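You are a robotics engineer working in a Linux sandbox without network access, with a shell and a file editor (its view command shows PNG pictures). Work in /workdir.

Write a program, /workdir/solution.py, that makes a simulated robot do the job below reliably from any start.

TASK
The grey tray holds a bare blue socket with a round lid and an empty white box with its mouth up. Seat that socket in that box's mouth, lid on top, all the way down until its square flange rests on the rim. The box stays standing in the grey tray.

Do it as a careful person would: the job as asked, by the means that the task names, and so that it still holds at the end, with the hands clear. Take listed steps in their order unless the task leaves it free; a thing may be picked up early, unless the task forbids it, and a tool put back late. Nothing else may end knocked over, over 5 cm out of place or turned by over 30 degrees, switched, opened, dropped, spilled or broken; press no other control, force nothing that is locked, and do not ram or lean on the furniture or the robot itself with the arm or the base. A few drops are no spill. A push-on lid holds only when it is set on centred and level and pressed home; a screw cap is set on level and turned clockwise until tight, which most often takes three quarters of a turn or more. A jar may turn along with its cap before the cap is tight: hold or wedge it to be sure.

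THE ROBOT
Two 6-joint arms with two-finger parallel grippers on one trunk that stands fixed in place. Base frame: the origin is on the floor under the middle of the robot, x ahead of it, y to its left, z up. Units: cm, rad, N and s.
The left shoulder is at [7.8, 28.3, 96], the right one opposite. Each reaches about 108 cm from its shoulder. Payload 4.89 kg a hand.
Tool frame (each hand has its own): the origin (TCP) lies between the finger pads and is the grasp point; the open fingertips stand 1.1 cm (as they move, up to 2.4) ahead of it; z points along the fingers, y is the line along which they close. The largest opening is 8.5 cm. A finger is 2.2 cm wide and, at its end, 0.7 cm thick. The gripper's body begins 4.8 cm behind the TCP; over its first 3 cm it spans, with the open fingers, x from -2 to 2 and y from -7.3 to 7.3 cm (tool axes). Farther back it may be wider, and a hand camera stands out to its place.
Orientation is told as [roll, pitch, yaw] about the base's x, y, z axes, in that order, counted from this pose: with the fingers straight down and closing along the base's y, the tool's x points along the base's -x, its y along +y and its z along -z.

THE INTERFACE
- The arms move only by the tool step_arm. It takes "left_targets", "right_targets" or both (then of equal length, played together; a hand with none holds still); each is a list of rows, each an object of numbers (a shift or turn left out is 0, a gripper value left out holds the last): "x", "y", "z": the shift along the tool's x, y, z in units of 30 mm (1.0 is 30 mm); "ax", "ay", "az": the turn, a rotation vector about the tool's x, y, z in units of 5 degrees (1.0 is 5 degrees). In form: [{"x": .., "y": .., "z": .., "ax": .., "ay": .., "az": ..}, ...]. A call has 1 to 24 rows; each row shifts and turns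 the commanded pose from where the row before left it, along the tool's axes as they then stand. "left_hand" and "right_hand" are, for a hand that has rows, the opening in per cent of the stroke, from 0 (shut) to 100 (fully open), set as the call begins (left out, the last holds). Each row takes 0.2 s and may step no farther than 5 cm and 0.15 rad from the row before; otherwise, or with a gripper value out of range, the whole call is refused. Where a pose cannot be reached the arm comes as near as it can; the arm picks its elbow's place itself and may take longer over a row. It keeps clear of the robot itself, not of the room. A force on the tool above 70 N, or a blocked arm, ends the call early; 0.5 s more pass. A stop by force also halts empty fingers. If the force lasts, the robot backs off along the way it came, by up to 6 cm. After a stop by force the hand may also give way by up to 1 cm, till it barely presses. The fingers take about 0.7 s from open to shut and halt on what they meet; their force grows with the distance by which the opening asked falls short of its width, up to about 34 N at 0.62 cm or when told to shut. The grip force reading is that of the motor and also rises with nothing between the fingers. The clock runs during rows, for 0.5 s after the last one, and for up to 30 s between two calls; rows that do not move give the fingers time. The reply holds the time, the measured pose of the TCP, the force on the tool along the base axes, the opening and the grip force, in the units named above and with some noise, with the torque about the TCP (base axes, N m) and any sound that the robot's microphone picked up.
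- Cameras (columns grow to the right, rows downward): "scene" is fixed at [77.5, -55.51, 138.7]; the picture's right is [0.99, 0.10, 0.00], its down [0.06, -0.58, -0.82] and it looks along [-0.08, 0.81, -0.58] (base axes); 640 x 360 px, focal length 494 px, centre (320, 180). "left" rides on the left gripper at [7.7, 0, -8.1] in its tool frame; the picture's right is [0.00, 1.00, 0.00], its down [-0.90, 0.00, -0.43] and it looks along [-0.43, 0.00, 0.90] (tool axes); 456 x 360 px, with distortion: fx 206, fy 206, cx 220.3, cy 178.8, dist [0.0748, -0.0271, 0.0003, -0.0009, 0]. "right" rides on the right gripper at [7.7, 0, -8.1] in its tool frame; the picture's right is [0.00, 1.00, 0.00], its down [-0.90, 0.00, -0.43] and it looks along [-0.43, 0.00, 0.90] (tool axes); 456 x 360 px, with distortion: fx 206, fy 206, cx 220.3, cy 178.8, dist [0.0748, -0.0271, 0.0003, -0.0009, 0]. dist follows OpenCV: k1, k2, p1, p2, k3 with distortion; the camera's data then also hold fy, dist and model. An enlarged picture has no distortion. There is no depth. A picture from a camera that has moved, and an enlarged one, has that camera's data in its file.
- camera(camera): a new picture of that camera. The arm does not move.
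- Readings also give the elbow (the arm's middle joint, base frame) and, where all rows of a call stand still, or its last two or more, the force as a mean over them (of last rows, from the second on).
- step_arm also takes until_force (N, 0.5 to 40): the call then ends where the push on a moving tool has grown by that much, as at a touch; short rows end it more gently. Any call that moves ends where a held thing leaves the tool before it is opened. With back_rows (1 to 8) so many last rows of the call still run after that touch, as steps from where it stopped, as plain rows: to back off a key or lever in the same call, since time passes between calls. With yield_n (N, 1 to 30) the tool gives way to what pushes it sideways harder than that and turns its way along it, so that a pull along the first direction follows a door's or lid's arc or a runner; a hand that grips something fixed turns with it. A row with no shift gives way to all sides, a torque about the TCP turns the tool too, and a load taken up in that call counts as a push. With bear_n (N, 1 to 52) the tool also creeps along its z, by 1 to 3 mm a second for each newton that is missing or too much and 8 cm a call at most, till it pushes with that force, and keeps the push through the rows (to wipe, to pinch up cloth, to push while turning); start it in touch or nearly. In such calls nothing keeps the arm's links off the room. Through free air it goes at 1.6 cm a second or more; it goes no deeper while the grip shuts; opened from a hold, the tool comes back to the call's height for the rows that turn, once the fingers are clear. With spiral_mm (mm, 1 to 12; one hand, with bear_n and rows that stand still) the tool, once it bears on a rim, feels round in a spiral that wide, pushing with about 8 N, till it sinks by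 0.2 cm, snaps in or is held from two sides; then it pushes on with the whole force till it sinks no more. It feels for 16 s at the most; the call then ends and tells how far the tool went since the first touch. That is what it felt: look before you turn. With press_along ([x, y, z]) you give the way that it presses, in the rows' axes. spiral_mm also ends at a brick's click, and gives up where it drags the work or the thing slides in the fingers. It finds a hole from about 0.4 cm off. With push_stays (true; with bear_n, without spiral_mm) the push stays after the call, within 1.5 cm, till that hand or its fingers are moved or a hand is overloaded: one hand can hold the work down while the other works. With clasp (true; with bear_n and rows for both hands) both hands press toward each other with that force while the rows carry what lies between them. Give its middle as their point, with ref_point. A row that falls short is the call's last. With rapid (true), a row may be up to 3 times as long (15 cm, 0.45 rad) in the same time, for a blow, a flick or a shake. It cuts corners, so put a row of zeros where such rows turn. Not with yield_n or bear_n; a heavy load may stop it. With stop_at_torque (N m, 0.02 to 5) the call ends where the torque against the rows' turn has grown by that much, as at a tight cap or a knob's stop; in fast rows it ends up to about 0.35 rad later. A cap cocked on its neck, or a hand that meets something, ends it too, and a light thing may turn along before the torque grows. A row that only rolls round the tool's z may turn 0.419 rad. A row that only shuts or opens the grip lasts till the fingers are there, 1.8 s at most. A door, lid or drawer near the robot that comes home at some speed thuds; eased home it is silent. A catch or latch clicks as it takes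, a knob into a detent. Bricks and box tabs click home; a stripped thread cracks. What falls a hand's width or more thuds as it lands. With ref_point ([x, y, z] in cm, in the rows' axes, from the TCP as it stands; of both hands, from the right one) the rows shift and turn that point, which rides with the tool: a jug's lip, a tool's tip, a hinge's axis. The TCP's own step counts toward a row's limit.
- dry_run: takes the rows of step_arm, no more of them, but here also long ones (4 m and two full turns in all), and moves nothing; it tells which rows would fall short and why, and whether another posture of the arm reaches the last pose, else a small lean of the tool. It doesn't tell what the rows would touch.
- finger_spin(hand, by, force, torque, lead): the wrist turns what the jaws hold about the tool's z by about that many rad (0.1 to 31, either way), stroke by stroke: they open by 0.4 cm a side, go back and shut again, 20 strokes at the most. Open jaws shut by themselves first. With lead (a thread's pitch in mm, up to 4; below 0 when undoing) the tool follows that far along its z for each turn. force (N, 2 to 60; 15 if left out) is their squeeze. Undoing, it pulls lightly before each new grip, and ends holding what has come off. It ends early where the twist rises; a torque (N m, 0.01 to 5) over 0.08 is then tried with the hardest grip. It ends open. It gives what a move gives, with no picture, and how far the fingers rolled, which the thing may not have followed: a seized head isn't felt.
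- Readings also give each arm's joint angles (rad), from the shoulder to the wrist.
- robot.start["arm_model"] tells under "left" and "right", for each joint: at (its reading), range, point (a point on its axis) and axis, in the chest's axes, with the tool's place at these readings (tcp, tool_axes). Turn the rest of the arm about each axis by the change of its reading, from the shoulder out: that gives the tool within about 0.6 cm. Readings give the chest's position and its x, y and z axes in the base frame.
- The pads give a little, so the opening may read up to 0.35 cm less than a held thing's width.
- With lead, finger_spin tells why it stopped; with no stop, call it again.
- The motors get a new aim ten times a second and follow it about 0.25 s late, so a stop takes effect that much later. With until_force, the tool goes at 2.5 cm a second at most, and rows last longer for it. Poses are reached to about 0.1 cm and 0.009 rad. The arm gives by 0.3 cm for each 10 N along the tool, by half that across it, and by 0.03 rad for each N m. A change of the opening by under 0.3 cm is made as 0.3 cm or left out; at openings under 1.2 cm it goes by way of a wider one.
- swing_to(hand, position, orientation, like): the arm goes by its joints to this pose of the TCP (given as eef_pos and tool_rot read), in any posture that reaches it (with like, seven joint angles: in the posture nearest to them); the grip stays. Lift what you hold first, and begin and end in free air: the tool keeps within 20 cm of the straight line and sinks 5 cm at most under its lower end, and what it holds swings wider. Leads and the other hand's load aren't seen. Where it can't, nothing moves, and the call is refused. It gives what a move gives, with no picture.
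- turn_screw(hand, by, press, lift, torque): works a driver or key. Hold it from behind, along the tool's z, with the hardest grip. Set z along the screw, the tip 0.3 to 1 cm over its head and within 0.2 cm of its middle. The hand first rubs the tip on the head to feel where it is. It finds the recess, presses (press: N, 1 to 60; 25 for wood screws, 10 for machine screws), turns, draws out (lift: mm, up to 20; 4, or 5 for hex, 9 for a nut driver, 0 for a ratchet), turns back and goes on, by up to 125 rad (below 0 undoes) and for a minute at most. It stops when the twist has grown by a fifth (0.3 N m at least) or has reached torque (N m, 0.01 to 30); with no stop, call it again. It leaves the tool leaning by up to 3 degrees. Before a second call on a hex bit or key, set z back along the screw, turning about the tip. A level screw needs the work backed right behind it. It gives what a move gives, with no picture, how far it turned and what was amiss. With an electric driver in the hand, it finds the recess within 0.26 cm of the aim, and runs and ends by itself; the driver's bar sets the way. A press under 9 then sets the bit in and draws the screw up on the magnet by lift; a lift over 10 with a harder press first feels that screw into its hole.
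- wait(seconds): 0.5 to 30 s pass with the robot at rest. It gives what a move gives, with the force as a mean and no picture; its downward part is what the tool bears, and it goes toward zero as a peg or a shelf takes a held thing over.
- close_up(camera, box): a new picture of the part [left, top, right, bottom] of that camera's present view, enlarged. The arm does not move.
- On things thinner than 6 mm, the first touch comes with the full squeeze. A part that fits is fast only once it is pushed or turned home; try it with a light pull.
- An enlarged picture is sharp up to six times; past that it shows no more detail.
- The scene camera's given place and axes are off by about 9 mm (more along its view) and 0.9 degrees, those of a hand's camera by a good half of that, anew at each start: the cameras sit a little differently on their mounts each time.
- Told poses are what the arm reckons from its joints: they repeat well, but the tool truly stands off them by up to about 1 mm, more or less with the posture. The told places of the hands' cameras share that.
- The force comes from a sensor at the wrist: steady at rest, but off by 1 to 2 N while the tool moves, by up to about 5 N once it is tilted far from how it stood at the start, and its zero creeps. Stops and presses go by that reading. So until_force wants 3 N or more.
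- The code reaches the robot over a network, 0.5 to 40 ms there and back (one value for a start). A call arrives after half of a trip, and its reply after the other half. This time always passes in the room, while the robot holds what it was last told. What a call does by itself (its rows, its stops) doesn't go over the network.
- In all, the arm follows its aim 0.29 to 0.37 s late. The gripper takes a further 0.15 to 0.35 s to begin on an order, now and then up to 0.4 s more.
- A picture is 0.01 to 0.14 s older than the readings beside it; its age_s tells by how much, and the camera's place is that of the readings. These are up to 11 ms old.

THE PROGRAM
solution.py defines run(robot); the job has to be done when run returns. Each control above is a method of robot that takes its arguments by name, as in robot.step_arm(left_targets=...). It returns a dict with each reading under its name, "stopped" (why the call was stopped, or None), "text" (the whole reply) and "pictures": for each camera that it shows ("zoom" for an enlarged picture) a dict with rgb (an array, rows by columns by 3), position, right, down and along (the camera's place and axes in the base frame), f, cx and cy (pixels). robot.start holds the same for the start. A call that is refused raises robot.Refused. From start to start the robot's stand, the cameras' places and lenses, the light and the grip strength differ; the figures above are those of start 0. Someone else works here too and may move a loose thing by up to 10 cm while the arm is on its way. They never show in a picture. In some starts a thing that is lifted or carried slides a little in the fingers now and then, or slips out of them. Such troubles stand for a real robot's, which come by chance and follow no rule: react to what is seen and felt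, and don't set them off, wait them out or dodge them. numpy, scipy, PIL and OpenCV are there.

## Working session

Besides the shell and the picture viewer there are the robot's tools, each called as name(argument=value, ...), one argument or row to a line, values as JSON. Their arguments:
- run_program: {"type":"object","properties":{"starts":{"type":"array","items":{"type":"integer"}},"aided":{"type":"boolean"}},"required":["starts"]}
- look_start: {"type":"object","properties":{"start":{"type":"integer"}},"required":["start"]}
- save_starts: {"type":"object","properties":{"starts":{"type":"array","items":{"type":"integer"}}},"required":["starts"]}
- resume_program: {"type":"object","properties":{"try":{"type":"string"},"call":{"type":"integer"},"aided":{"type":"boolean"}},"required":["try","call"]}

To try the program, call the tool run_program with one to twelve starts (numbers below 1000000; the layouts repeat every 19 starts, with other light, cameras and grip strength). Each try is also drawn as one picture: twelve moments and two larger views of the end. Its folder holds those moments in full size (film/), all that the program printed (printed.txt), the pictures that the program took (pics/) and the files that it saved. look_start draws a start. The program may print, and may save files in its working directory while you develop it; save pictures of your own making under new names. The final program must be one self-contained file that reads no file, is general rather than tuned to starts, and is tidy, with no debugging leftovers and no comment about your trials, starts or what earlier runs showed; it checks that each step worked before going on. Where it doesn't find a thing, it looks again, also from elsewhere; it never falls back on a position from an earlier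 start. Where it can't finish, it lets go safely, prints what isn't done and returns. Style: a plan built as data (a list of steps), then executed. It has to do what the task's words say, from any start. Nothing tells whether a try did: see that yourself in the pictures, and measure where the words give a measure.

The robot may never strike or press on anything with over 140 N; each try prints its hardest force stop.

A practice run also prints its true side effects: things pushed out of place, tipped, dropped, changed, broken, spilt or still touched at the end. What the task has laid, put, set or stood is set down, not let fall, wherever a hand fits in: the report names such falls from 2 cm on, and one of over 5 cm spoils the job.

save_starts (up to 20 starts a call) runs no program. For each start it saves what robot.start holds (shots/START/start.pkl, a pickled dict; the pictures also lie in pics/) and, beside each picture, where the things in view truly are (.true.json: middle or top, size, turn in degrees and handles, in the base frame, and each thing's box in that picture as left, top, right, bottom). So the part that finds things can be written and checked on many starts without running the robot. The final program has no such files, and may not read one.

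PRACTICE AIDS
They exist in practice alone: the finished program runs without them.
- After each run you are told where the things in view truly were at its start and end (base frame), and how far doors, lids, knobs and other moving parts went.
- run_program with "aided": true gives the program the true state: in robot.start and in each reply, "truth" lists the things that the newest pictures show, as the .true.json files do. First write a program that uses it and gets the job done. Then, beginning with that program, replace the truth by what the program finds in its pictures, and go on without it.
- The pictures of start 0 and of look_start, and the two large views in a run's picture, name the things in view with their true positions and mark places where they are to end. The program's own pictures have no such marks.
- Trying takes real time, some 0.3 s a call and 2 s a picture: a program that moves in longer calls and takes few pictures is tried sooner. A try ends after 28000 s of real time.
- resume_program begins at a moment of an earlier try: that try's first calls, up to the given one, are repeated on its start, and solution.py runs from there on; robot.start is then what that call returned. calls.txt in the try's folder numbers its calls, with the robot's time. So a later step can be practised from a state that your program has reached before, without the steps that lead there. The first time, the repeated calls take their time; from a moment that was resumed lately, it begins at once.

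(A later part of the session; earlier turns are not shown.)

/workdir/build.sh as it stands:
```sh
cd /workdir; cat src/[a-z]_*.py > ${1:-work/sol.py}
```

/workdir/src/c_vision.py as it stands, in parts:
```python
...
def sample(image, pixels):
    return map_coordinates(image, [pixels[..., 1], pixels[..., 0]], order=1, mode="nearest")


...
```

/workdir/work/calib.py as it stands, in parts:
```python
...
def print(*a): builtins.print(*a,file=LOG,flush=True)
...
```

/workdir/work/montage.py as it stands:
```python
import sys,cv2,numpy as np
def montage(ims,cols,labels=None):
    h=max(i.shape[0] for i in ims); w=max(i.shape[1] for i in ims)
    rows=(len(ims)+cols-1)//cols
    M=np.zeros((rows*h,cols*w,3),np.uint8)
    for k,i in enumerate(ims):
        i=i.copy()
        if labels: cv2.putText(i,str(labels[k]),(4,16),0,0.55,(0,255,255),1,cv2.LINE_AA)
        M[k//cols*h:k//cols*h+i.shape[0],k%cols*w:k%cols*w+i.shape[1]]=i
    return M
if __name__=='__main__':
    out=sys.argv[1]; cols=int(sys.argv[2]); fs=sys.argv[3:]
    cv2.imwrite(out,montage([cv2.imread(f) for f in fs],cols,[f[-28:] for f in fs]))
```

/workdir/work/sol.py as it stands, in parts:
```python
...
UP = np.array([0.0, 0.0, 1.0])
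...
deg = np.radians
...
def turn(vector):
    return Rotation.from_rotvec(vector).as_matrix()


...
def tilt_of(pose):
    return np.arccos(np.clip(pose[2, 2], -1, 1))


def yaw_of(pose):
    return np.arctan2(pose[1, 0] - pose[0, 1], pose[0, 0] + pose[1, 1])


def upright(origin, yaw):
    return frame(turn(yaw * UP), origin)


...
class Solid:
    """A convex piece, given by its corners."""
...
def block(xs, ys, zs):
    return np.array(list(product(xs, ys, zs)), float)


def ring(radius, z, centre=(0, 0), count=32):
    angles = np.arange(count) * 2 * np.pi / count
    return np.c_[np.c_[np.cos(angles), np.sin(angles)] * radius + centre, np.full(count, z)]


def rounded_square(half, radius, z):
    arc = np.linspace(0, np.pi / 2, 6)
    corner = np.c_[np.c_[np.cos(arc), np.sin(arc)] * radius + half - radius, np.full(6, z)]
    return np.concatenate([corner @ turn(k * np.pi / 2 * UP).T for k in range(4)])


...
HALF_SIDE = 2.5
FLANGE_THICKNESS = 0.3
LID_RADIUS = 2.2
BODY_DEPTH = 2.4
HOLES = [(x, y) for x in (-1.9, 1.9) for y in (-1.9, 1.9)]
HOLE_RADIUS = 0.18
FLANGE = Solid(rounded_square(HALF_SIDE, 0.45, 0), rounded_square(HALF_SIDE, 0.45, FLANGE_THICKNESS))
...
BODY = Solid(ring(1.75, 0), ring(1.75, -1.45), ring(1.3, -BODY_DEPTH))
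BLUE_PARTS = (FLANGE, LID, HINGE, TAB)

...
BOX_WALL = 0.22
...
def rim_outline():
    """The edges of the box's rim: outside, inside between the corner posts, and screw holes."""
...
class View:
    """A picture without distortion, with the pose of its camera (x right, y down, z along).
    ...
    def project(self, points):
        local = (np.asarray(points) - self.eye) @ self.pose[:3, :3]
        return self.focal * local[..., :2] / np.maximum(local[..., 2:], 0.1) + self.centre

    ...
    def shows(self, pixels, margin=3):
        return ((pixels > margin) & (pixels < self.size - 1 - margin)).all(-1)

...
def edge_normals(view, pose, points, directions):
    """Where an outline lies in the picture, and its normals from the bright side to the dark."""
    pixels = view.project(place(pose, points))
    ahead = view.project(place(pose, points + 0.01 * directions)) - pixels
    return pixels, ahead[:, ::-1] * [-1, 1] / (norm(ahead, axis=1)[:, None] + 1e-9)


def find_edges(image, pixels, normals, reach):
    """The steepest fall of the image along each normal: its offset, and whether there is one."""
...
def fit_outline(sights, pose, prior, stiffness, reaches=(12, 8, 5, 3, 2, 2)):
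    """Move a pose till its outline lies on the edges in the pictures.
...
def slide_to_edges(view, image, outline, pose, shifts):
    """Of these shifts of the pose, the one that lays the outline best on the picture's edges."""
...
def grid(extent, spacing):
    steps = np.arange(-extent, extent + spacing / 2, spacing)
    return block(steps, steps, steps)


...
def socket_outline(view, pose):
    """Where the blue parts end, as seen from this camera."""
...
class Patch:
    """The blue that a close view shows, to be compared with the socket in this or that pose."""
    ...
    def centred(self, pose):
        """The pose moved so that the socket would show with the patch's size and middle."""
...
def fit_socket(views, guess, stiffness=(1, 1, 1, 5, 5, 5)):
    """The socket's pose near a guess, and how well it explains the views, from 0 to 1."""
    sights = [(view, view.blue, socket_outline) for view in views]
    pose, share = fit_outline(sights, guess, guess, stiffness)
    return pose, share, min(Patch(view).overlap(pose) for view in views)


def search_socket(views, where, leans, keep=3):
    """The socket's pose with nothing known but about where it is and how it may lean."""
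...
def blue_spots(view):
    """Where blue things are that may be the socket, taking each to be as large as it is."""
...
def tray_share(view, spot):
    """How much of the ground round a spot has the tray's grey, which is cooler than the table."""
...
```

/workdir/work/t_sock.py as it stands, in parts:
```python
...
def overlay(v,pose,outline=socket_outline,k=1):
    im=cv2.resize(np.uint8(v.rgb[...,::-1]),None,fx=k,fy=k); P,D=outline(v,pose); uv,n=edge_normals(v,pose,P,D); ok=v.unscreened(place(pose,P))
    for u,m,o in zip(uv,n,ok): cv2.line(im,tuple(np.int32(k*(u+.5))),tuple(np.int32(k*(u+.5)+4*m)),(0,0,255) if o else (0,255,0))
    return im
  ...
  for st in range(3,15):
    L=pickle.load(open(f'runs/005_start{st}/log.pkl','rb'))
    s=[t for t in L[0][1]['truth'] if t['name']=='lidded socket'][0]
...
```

View /workdir/work/m1.png

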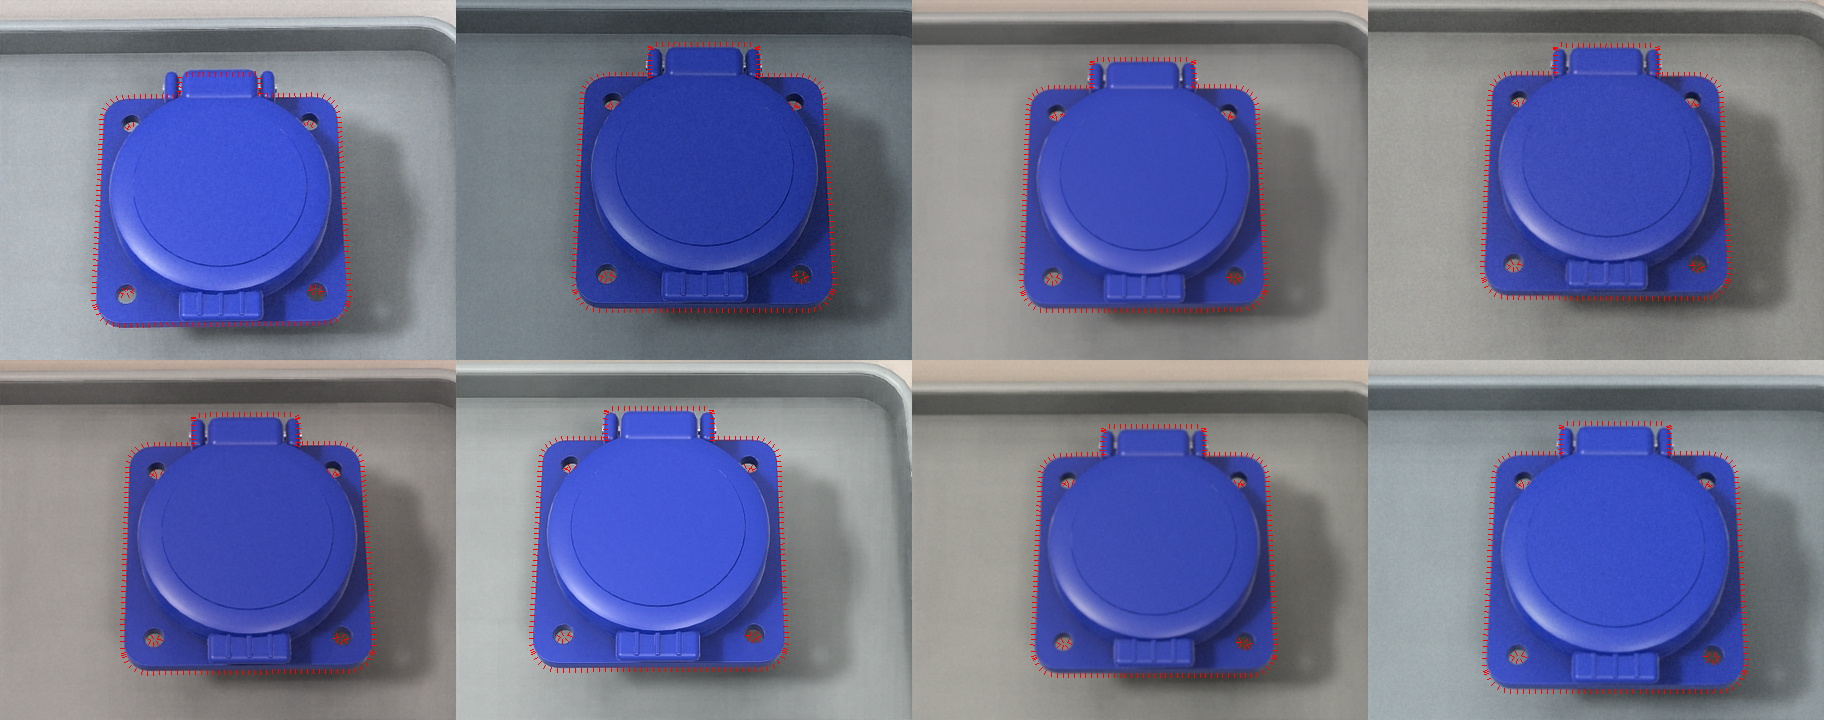

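```bash
cd /workdir; cat > work/t_top.py <<'E'
import sys,pickle,json,glob,time; sys.path.insert(0,'work')
from sol import *
from t_sock import overlay, montage
LEANS=[np.eye(3),turn(np.pi*np.array([0,1,0]))]+[turn(deg(67)*np.array(a)) for a in ((1,0,0),(-1,0,0),(0,1,0),(0,-1,0))]
ims=[];lab=[];data=[]
for st in range(15,21):
    L=pickle.load(open(f'runs/006_start{st}/log.pkl','rb'))
    for (t,r),(t2,z) in zip(L,L[1:]):
        if t=='side' and t2=='zoom':
            s=[t for t in r['truth'] if t['name']=='lidded socket'][0]
            v=View(z['pictures']['zoom']); t0=time.time()
            pose,sh,ov=search_socket([v],np.array(s['centre']),LEANS,keep=10)
            print(st,s['tilt'],'%.0f'%np.degrees(tilt_of(pose)),'%.2f %.2f t %.2f'%(sh,ov,time.time()-t0))
            ims.append(overlay(v,pose)); lab.append('%d %d/%.0f'%(st,s['tilt'],np.degrees(tilt_of(pose)))); data.append((z['pictures']['zoom'],pose,s['tilt'],ov))
cv2.imwrite('work/m1.png',montage(ims[:16],4,lab))
pickle.dump(data,open('work/top.pkl','wb'))
E
python3 work/t_top.py
```

```text
15 175 175 0.78 0.83 t 0.33
15 175 176 0.88 0.81 t 0.33
15 175 177 0.81 0.82 t 0.32
15 175 176 0.80 0.73 t 0.32
16 68 68 0.80 0.97 t 0.31
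16 68 67 0.71 0.93 t 0.31
16 68 67 0.82 0.98 t 0.31
16 68 68 0.81 0.97 t 0.32
17 68 66 0.84 0.98 t 0.33
17 68 66 0.83 0.98 t 0.32
17 68 67 0.78 0.98 t 0.32
17 68 68 0.83 0.98 t 0.33
18 180 179 0.82 0.81 t 0.41
18 180 177 0.86 0.82 t 0.31
18 180 177 0.78 0.83 t 0.31
18 180 178 0.80 0.80 t 0.31
19 68 65 0.86 0.98 t 0.36
19 68 66 0.81 0.98 t 0.36
19 68 65 0.74 0.97 t 0.39
19 68 67 0.83 0.98 t 0.41
20 66 66 0.82 0.97 t 0.32
20 66 66 0.88 0.98 t 0.31
20 66 66 0.75 0.87 t 0.31
20 66 66 0.91 0.95 t 0.32
```

View /workdir/work/m1.png

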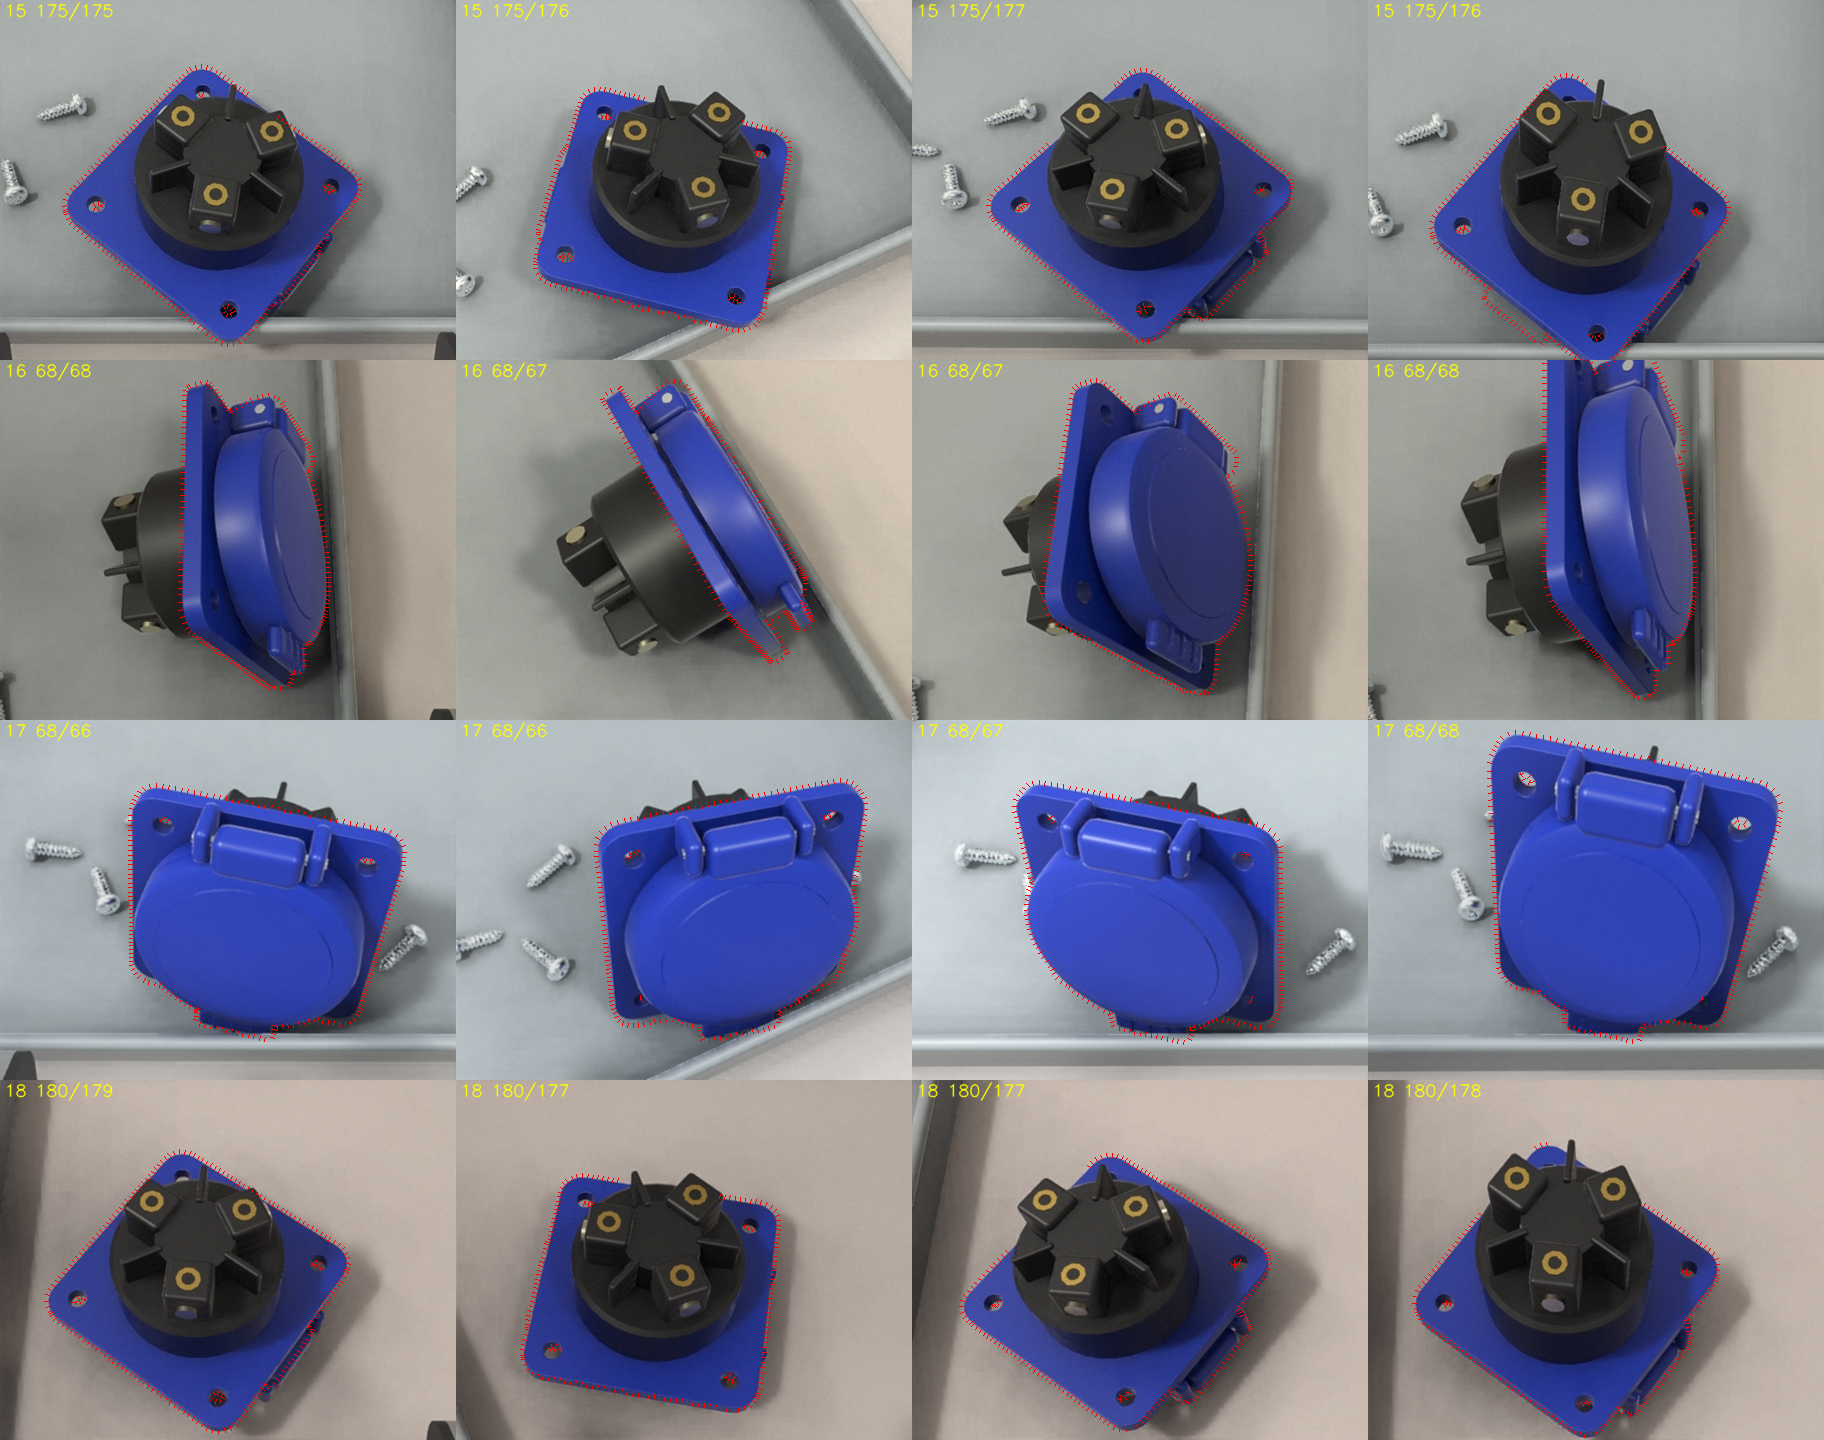

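```bash
cd /workdir; cat > work/t_shape.py <<'E'
import sys,pickle,json,glob,time; sys.path.insert(0,'work')
import sol
from sol import *
from t_sock import overlay, montage
data=[(View(p),T) for p,T,t,ov in pickle.load(open('work/top.pkl','rb'))]
for st in range(3,15):
    L=pickle.load(open(f'runs/005_start{st}/log.pkl','rb'))
    for (t,r),(t2,z) in zip(L,L[1:]):
        if t2=='zoom' and (t in('hover',) or r is L[0][1]):
            s=[t for t in r['truth'] if t['name']=='lidded socket'][0]; v=View(z['pictures']['zoom'])
            T=upright(np.array(s['centre'])+[0,0,.6],deg(s['yaw']+90)); p=Patch(v); T=p.centred(p.centred(T)); T,sh,ov=fit_socket([v],T)
            if ov>0.95: data.append((v,T))
print(len(data))
P=dict(fr=0.45,ft=0.3,hr=0.19,lz=1.15,lr=1.9,lt=1.4,hx=2.72,hy=1.08,h0=0.3,h1=1.25,hx2=2.55,ht=1.4,hy2=0.95,tx=2.55,ty=0.8,t0=0.85,t1=1.1,hxb=2.7,hp=1.9)
def setup(P):
    sol.FLANGE_THICKNESS=P['ft']; sol.HOLE_RADIUS=P['hr']; sol.HOLES=[(x,y) for x in (-P['hp'],P['hp']) for y in (-P['hp'],P['hp'])]
    sol.FLANGE=Solid(rounded_square(2.5,P['fr'],0),rounded_square(2.5,P['fr'],P['ft']))
    LID=Solid(ring(2.2,0.4),ring(2.2,P['lz']),ring(P['lr'],P['lt']))
    H=Solid(block((2.0,P['hx']),(-P['hy'],P['hy']),[P['h1']]),block((2.0,P['hxb']),(-P['hy'],P['hy']),[P['h0']]),block((2.1,P['hx2']),(-P['hy2'],P['hy2']),[P['ht']]))
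    T=Solid(block((-P['tx'],-2),(-P['ty'],P['ty']),(P['t0'],P['t1'])))
    sol.BLUE_PARTS=(sol.FLANGE,LID,H,T)
def cost():
    c=0
    for v,T in data:
        uv,n=edge_normals(v,T,*socket_outline(v,T)); o,f=find_edges(v.blue,uv,n,4); ok=v.shows(uv); o=np.where(f,o,4)[ok]
        c+=np.mean(np.log1p((o/0.8)**2))
    return c/len(data)
for step in (0.06,0.04,0.03,0.02,0.01,0.01):
    setup(P); data=[(v,fit_outline([(v,v.blue,socket_outline)],T,T,[1,1,1,5,5,5],(4,3,2))[0]) for v,T in data]; best=cost()
    for k in P:
        for sgn in (1,-1):
            moved=False
            while True:
                Q=dict(P); Q[k]+=sgn*step; setup(Q); c=cost()
                if c<best-2e-4: best,P,moved=c,Q,True
                else: break
            if moved: break
    print('%.4f'%best,{k:round(v,2) for k,v in P.items()},flush=True)
E
python3 work/t_shape.py
```

```text
46
0.6685 {'fr': 0.51, 'ft': 0.3, 'hr': 0.19, 'lz': 1.21, 'lr': 1.9, 'lt': 1.4, 'hx': 2.66, 'hy': 1.14, 'h0': 0.42, 'h1': 1.13, 'hx2': 2.55, 'ht': 1.4, 'hy2': 0.65, 'tx': 2.55, 'ty': 0.8, 't0': 0.91, 't1': 1.1, 'hxb': 2.58, 'hp': 1.9}
0.4942 {'fr': 0.51, 'ft': 0.3, 'hr': 0.19, 'lz': 1.21, 'lr': 1.9, 'lt': 1.4, 'hx': 2.66, 'hy': 1.14, 'h0': 0.38, 'h1': 1.13, 'hx2': 2.55, 'ht': 1.4, 'hy2': 0.65, 'tx': 2.67, 'ty': 0.76, 't0': 0.95, 't1': 1.06, 'hxb': 2.58, 'hp': 1.9}
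0.4904 {'fr': 0.51, 'ft': 0.3, 'hr': 0.19, 'lz': 1.21, 'lr': 1.9, 'lt': 1.4, 'hx': 2.66, 'hy': 1.14, 'h0': 0.38, 'h1': 1.13, 'hx2': 2.55, 'ht': 1.4, 'hy2': 0.62, 'tx': 2.67, 'ty': 0.76, 't0': 0.95, 't1': 1.06, 'hxb': 2.58, 'hp': 1.9}
0.4841 {'fr': 0.51, 'ft': 0.3, 'hr': 0.19, 'lz': 1.23, 'lr': 1.88, 'lt': 1.4, 'hx': 2.66, 'hy': 1.14, 'h0': 0.4, 'h1': 1.11, 'hx2': 2.55, 'ht': 1.4, 'hy2': 0.62, 'tx': 2.67, 'ty': 0.78, 't0': 0.95, 't1': 1.06, 'hxb': 2.58, 'hp': 1.9}
0.4637 {'fr': 0.51, 'ft': 0.3, 'hr': 0.2, 'lz': 1.23, 'lr': 1.88, 'lt': 1.4, 'hx': 2.66, 'hy': 1.13, 'h0': 0.39, 'h1': 1.11, 'hx2': 2.55, 'ht': 1.4, 'hy2': 0.62, 'tx': 2.67, 'ty': 0.78, 't0': 0.95, 't1': 1.07, 'hxb': 2.58, 'hp': 1.9}
0.4616 {'fr': 0.51, 'ft': 0.3, 'hr': 0.2, 'lz': 1.23, 'lr': 1.88, 'lt': 1.4, 'hx': 2.66, 'hy': 1.13, 'h0': 0.39, 'h1': 1.11, 'hx2': 2.55, 'ht': 1.4, 'hy2': 0.62, 'tx': 2.67, 'ty': 0.78, 't0': 0.95, 't1': 1.07, 'hxb': 2.58, 'hp': 1.9}
```

```bash
cd /workdir; python3 - <<'E'
s=open('src/b_models.py').read()
a=s.index('HOLE_RADIUS ='); b=s.index('BLUE_PARTS =')
s=s[:a]+'''HOLE_RADIUS = 0.2
FLANGE = Solid(*(rounded_square(HALF_SIDE, 0.5, z) for z in (0, FLANGE_THICKNESS)))
LID = Solid(ring(LID_RADIUS, 0.4), ring(LID_RADIUS, 1.22), ring(1.9, 1.4))
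HINGE = Solid(block((2.0, 2.6), (-1.13, 1.13), [0.3]), block((2.0, 2.66), (-1.13, 1.13), [1.12]),
              block((2.1, 2.55), (-0.65, 0.65), [1.4]))
TAB = Solid(block((-2.67, -2.0), (-0.78, 0.78), (0.93, 1.08)))
BODY = Solid(ring(1.75, 0), ring(1.75, -1.45), ring(1.55, -BODY_DEPTH))
'''+s[b:]
open('src/b_models.py','w').write(s)
s=open('src/d_socket.py').read()
s=s.replace('keep=3','keep=6')
open('src/d_socket.py','w').write(s)
E
cat > src/e_box.py <<'E'


# ---------------------------------------------------------------------------- the box


def from_above(view, image, middle, extent, scale):
    """The image as a plan of the level plane through middle; columns along x, rows along y."""
    steps = np.arange(-extent * scale, extent * scale + 1) / scale
    points = np.dstack([*np.meshgrid(steps, steps), np.zeros((len(steps),) * 2)]) + middle
    pixels = np.float32(view.project(points))
    return cv2.remap(image, pixels, None, cv2.INTER_LINEAR, borderMode=cv2.BORDER_REPLICATE)


def rim_pattern(yaw, scale):
    """An empty box from above: a bright rim with its corner posts, darker in and round it."""
    steps = np.arange(-3 * scale, 3 * scale + 1) / scale
    x, y = np.abs(np.dstack(np.meshgrid(steps, steps)) @ turn(yaw * UP)[:2, :2]).transpose(2, 0, 1)
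    far, near = np.maximum(x, y), np.minimum(x, y)
    rim = (far < HALF_SIDE) & ((far > HALF_SIDE - BOX_WALL) | (near > 1.55))
    return cv2.GaussianBlur(np.float32(rim), (0, 0), 0.1 * scale)


def box_guesses(view, middle, extent=22, scale=8):
    """Poses of what looks like an empty box with its rim as high as middle, the likeliest first."""
    plan = from_above(view, view.grey, middle, extent, scale)
    yaws = deg(range(-45, 45, 5))
    scores = np.array([cv2.matchTemplate(plan, rim_pattern(yaw, scale), cv2.TM_CCOEFF_NORMED)
                       for yaw in yaws])
    best = scores.max(0)
    rows, columns = np.nonzero((best > 0.4) & (best == cv2.dilate(best, np.ones((3 * scale,) * 2))))
    guesses = []
    for row, column in sorted(zip(rows, columns), key=lambda at: -best[at]):
        origin = middle + np.r_[np.array([column, row]) / scale + 3 - extent, 0]
        guesses.append((upright(origin, yaws[scores[:, row, column].argmax()]),best[row,column]))
    return guesses


def fit_box(view, guess):
    """The standing box's pose near a guess, and the share of its rim that was found."""
    edges = rim_outline()
    sight = (view, view.grey, lambda *_: edges)
    guess = slide_to_edges(*sight, guess, grid(0.45, 0.075))
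    return fit_outline([sight], guess, guess, [1, 1, 1, 1e5, 1e5, 1], (6, 4, 3, 2, 2))
E
sh build.sh; python3 work/t_sock.py | cut -d']' -f3-; cat > work/t_box.py <<'E'
import sys,pickle,json,glob,time; sys.path.insert(0,'work')
from sol import *
from t_sock import overlay, montage
ims=[]
for st in range(3,15):
    L=pickle.load(open(f'runs/005_start{st}/log.pkl','rb'))
    b=[t for t in L[0][1]['truth'] if t['name']=='socket box mouth'][0]
    w=View(L[0][1]['pictures']['right']); v=View(L[1][1]['pictures']['zoom'])
    sp=sorted([(tray_share(w,s),*s) for s in blue_spots(w)],reverse=True)
    pose,sh,ov=search_socket([v],np.array(sp[0][1:]),[np.eye(3)])
    t=time.time(); g=box_guesses(w,pose[:3,3]+[0,0,1.8]); t1=time.time()-t
    vb=View(L[2][1]['pictures']['zoom']); B,sh=fit_box(vb,g[0][0])
    print(st,['%.2f'%x[1] for x in g],'tray %.2f'%tray_share(w,B[:3,3]-[0,0,1.8]),B[:3,3]-g[0][0][:3,3],'rel',B[:3,3]-pose[:3,3],'%.1f %.2f'%(np.degrees(yaw_of(B)),sh),'%.2f %.2f'%(t1,time.time()-t))
    ims.append(overlay(vb,B,lambda *_:rim_outline()))
cv2.imwrite('work/m1.png',montage(ims[:8],4))
E
python3 work/t_box.py
```

```text
 fit [-0.64  0.19  0.75] yaw 0.2 tilt 0.0 0.91 0.98 t 0.36
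 fit [-0.57 -0.33  1.56] yaw -0.3 tilt 0.5 0.93 0.99 t 0.34
 fit [-0.11 -0.05  0.12] yaw 0.4 tilt 0.5 0.92 0.98 t 0.34
 fit [ 0.08 -0.19  0.58] yaw 0.0 tilt 0.8 0.94 0.98 t 0.36
 fit [-0.31 -0.35  0.84] yaw 0.3 tilt 0.7 0.93 0.99 t 0.35
 fit [-0.36  0.58  1.11] yaw 0.1 tilt 0.4 0.94 0.99 t 0.35
 fit [-0.17 -0.26  0.07] yaw -0.3 tilt 0.3 0.92 0.99 t 0.35
 fit [-0.95 -0.34  1.44] yaw -0.5 tilt 0.5 0.92 0.98 t 0.36
 fit [0.21 0.18 0.59] yaw -0.3 tilt 0.9 0.94 0.99 t 0.36
 fit [-1.23  0.15  1.29] yaw 0.3 tilt 1.9 0.88 0.97 t 0.36
 fit [-0.16  0.66  0.29] yaw 0.1 tilt 0.1 0.93 0.99 t 0.36
 fit [ 0.32 -0.41  0.65] yaw 0.1 tilt 0.4 0.93 0.98 t 0.35
3 ['1.00', '1.00', '1.00', '0.81', '0.80', '0.75', '0.40'] tray 0.32 [-0.45 -0.45 -0.45] rel [-18.08 -13.2    1.35] -40.0 0.00 0.10 0.21
4 ['0.86', '0.80', '0.80', '0.67', '0.56', '0.40'] tray 0.00 [-0.45 -0.45 -0.45] rel [-17.7    8.43   1.35] -35.0 0.00 0.10 0.21
5 ['1.00', '1.00', '0.97', '0.95', '0.90', '0.85', '0.85', '0.80', '0.40'] tray 0.16 [-0.45 -0.45 -0.45] rel [-18.7  -13.57   1.35] -10.0 0.00 0.10 0.21
6 ['1.00', '0.86', '0.85', '0.80', '0.40'] tray 0.07 [-0.45 -0.45 -0.45] rel [-18.7   18.18   1.35] -25.0 0.00 0.10 0.20
7 ['1.00', '0.94', '0.81', '0.80', '0.59', '0.46', '0.41'] tray 0.08 [-0.45 -0.45 -0.45] rel [-18.33 -12.7    1.35] 0.0 0.00 0.10 0.20
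8 ['1.00', '0.82', '0.81', '0.80', '0.77', '0.72', '0.65'] tray 0.00 [-0.45 -0.45 -0.45] rel [-16.08  17.93   1.35] -25.0 0.00 0.10 0.20
9 ['1.00', '1.00', '0.82', '0.79', '0.41'] tray 0.05 [-0.45 -0.45 -0.45] rel [-18.83 -13.45   1.35] -40.0 0.00 0.10 0.21
10 ['1.00', '0.81', '0.80', '0.62'] tray 0.07 [-0.45 -0.45 -0.45] rel [-16.95  17.93   1.35] 20.0 0.00 0.10 0.20
11 ['1.00', '1.00', '1.00', '0.94', '0.81'] tray 0.00 [-0.45 -0.45 -0.45] rel [-18.95  11.55   1.35] -35.0 0.00 0.10 0.21
12 ['1.00', '1.00', '1.00', '1.00', '0.99', '0.91', '0.80'] tray 0.26 [-0.45 -0.45 -0.45] rel [-17.33 -18.82   1.35] -20.0 0.00 0.10 0.21
13 ['1.00', '0.80', '0.76', '0.74'] tray 0.00 [-0.45 -0.45 -0.45] rel [-18.58   7.67   1.35] 25.0 0.00 0.10 0.21
14 ['1.00', '0.92', '0.81', '0.75', '0.68', '0.60', '0.41'] tray 0.19 [-0.45 -0.45 -0.45] rel [-19.08 -13.33   1.35] -20.0 0.00 0.10 0.21
```

View /workdir/work/m1.png

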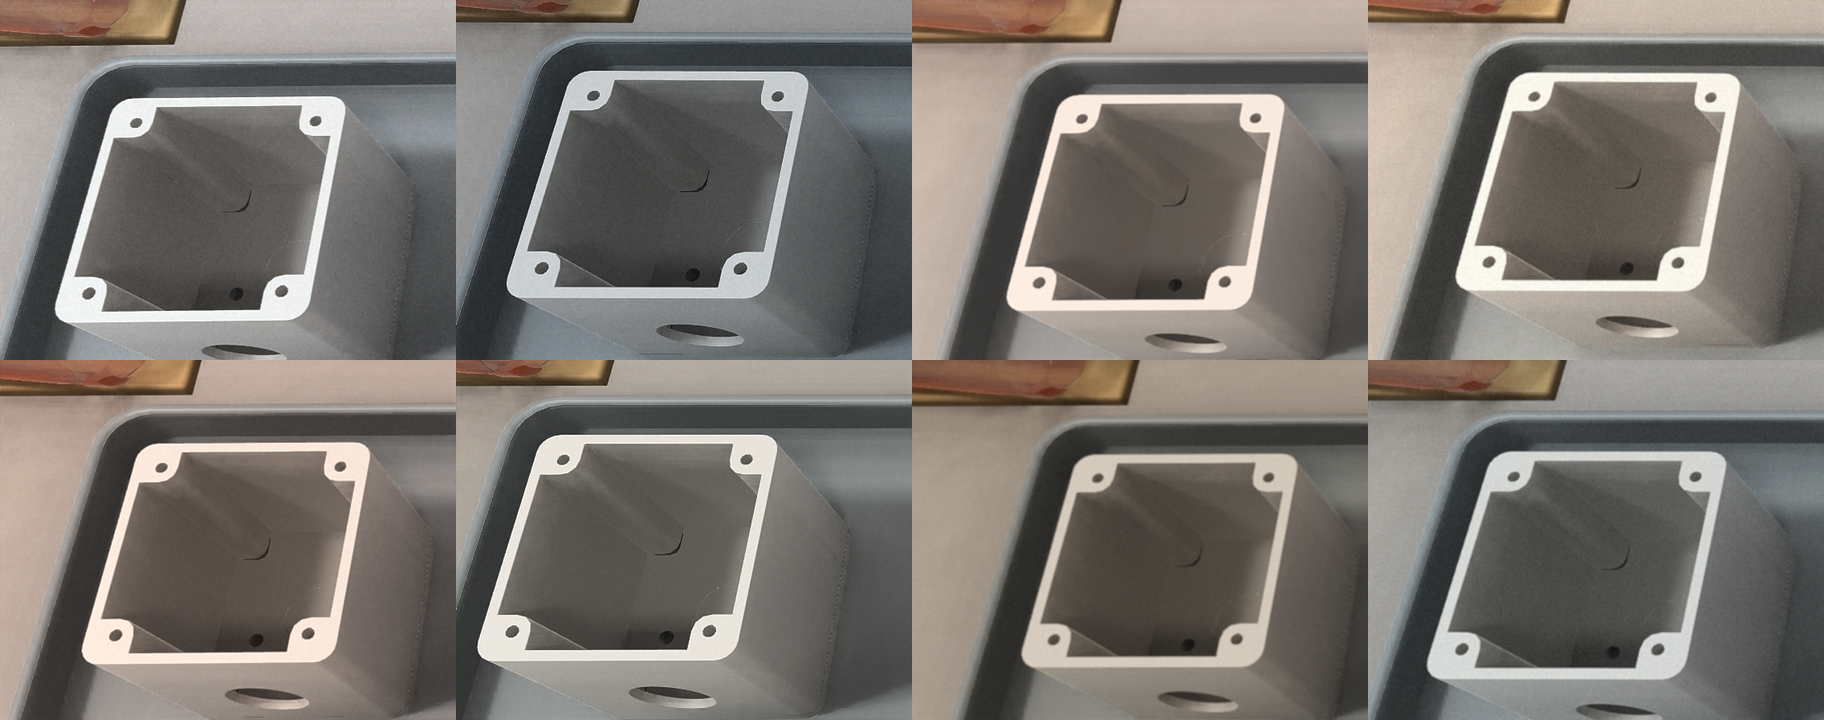

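```bash
cd /workdir; python3 - <<'E'
s=open('src/e_box.py').read()
a=s.index('def from_above'); b=s.index('def rim_pattern')
s=s[:a]+s[b:]
a=s.index('    plan = from_above'); b=s.index('def fit_box')
s=s[:a]+'''    steps = np.arange(-extent * scale, extent * scale + 1) / scale
    points = np.dstack([*np.meshgrid(steps, steps), np.zeros((len(steps),) * 2)]) + middle
    pixels = view.project(points)
    plan = sample(view.grey, pixels)
    yaws = deg(range(-45, 45, 5))
    scores = np.array([cv2.matchTemplate(plan, rim_pattern(yaw, scale), cv2.TM_CCOEFF_NORMED)
                       for yaw in yaws])
    inside = (slice(3 * scale, -3 * scale),) * 2
    best = scores.max(0) * view.shows(pixels[inside], margin=20)
    peaks = np.nonzero((best > 0.45) & (best == cv2.dilate(best, np.ones((3 * scale,) * 2))))
    return [(upright(points[inside][at], yaws[scores[(..., *at)].argmax()]),best[at])
            for at in sorted(zip(*peaks), key=lambda at: -best[at])]


'''+s[b:]
open('src/e_box.py','w').write(s)
E
sh build.sh; python3 work/t_box.py
```

```text
3 ['0.80'] tray 0.79 [ 0.1   0.   -0.03] rel [-0.02 12.    1.77] 0.1 0.99 0.14 0.26
4 ['0.80'] tray 0.74 [ 0.04 -0.05  0.1 ] rel [ 0.04 11.95  1.9 ] -0.4 0.99 0.12 0.24
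5 ['0.80'] tray 0.74 [ 0.01 -0.03  0.05] rel [-0.12 11.97  1.85] 0.5 1.00 0.12 0.24
6 ['0.80'] tray 0.74 [-0.07 -0.06  0.16] rel [-0.07 11.94  1.96] 0.2 1.00 0.12 0.23
7 ['0.80'] tray 0.75 [ 0.02 -0.06  0.18] rel [-0.1  11.94  1.98] 0.1 1.00 0.12 0.24
8 ['0.81'] tray 0.72 [-0.05 -0.04  0.13] rel [-0.05 11.96  1.93] 0.0 1.00 0.12 0.24
9 ['0.79'] tray 0.77 [ 0.06  0.15 -0.13] rel [ 0.06 12.03  1.67] -0.2 1.00 0.12 0.24
10 ['0.81'] tray 0.75 [ 0.15  0.04 -0.14] rel [ 0.15 12.04  1.66] -0.6 0.99 0.12 0.23
11 ['0.81'] tray 0.75 [-0.01 -0.07  0.16] rel [-0.01 11.93  1.96] -0.1 1.00 0.12 0.20
12 ['0.80'] tray 0.74 [ 0.01  0.12 -0.09] rel [-0.12 12.    1.71] 0.5 1.00 0.09 0.17
13 ['0.80'] tray 0.73 [ 0.08 -0.    0.02] rel [-0.05 12.    1.82] 0.1 0.99 0.13 0.26
14 ['0.81'] tray 0.75 [ 0.08 -0.01 -0.02] rel [-0.04 11.99  1.78] 0.2 1.00 0.13 0.25
```

```bash
cd /workdir; python3 - <<'E'
import pickle,numpy as np
np.set_printoptions(precision=3,suppress=True,linewidth=200)
for st in (0,7):
    d=pickle.load(open(f'shots/{st}/start.pkl','rb'))
    print(d['chest position'],d['chest axes'])
    for h in ('right','left'):
        m=d['arm_model'][h]
        print(h); print(np.c_[m['at'],m['range'],m['point'],m['axis']]); print(m['tcp'],m['tool_axes'])
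print([k for k in d])
print({k:(v if k!='rgb' else v.shape) for k,v in d['pictures']['right'].items()})
E
```

```text
[0.0, -0.01, 96.01] [[1.0, -0.0002, 0.0], [0.0002, 1.0, 0.0], [0.0, 0.0, 1.0]]
right
[[  0.268  -2.967   2.967   6.    -42.      0.      0.      0.      1.   ]
 [  0.114  -1.658   1.955   2.34  -28.69    0.     -0.265   0.964   0.   ]
 [  0.      0.      0.      2.34  -28.69    0.      0.      0.      0.   ]
 [  1.626   0.035   2.862  10.46  -40.05   42.23   -0.265   0.964   0.   ]
 [  1.741  -1.152   4.765  47.72  -29.81   35.65    0.265  -0.964   0.   ]
 [  1.57   -2.967   2.967  44.36  -17.56   35.65   -0.964  -0.265  -0.002]
 [  0.268  -3.054   3.054  54.02  -14.9    25.67    0.001   0.001  -1.   ]]
[54.04, -14.89, 11.46] [[-1.0, 0.0001, -0.0014], [0.0001, 1.0, 0.0012], [0.0014, 0.0012, -1.0]]
left
[[-0.129 -2.967  2.967  6.    42.     0.     0.     0.    -1.   ]
 [ 0.162 -1.658  1.955  7.77  28.31   0.    -0.128  0.992  0.   ]
 [ 0.     0.     0.     7.77  28.31   0.     0.     0.     0.   ]
 [ 1.473  0.035  2.862 12.87  42.18  41.95  -0.128  0.992  0.   ]
 [ 1.635 -1.152  4.765 51.67  47.21  39.43   0.128 -0.992  0.   ]
 [ 1.57  -2.967  2.967 53.3   34.61  39.43   0.992  0.128  0.   ]
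 [-0.129 -3.054  3.054 63.22  35.89  29.43  -0.     0.     1.   ]]
[63.22, 35.89, 15.23] [[-1.0, 0.0003, -0.0003], [0.0003, 1.0, -0.0002], [0.0003, -0.0002, -1.0]]
[0.0, -0.0, 96.0] [[1.0, -0.0002, 0.0], [0.0002, 1.0, 0.0], [0.0, 0.0, 1.0]]
right
[[  0.186  -2.967   2.967   6.    -42.      0.      0.      0.      1.   ]
 [  0.02   -1.658   1.955   3.44  -28.44    0.     -0.185   0.983   0.   ]
 [  0.      0.      0.      3.44  -28.44    0.      0.      0.      0.   ]
 [  1.651   0.035   2.862   6.71  -41.15   42.49   -0.185   0.983   0.   ]
 [  1.672  -1.152   4.765  45.04  -33.92   38.54    0.185  -0.983   0.   ]
 [  1.57   -2.967   2.967  42.68  -21.44   38.54   -0.983  -0.185  -0.001]
 [  0.187  -3.054   3.054  52.51  -19.58   28.55    0.      0.001  -1.   ]]
[52.52, -19.56, 14.34] [[-1.0, 0.0007, -0.0004], [0.0007, 1.0, 0.001], [0.0004, 0.001, -1.0]]
left
[[-0.098 -2.967  2.967  6.    42.     0.     0.     0.    -1.   ]
 [ 0.216 -1.658  1.955  7.35  28.27   0.    -0.098  0.995  0.   ]
 [ 0.     0.     0.     7.35  28.27   0.     0.     0.     0.   ]
 [ 1.503  0.035  2.862 15.15  42.2   41.51  -0.098  0.995  0.   ]
 [ 1.72  -1.152  4.765 53.73  46.    35.7    0.098 -0.995  0.   ]
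 [ 1.571 -2.967  2.967 54.97  33.36  35.7    0.995  0.098  0.   ]
 [-0.098 -3.054  3.054 64.93  34.34  25.7   -0.    -0.     1.   ]]
[64.93, 34.34, 11.5] [[-1.0, -0.0003, -0.0004], [-0.0003, 1.0, 0.0003], [0.0004, 0.0003, -1.0]]
['stopped', 'text', 'time_s', 'left_eef_pos', 'left_tool_rot', 'left_wrist_force', 'left_wrist_torque', 'left_grip_width', 'left_grip_force', 'left_joint angles', 'left_elbow', 'right_eef_pos', 'right_tool_rot', 'right_wrist_force', 'right_wrist_torque', 'right_grip_width', 'right_grip_force', 'right_joint angles', 'right_elbow', 'chest position', 'chest axes', 'pictures', 'arm_model']
{'position': array([ 44.85, -19.57, 118.52]), 'right': array([0.001, 1.   , 0.002]), 'down': array([ 0.903, -0.001,  0.43 ]), 'along': array([ 0.43 ,  0.001, -0.903]), 'f': 206.0, 'cx': 220.3, 'cy': 178.8, 'fy': 206.0, 'dist': array([ 0.075, -0.027,  0.   , -0.001,  0.   ]), 'model': 'radial', 'age_s': 0.036, 'rgb': (360, 456, 3)}
```

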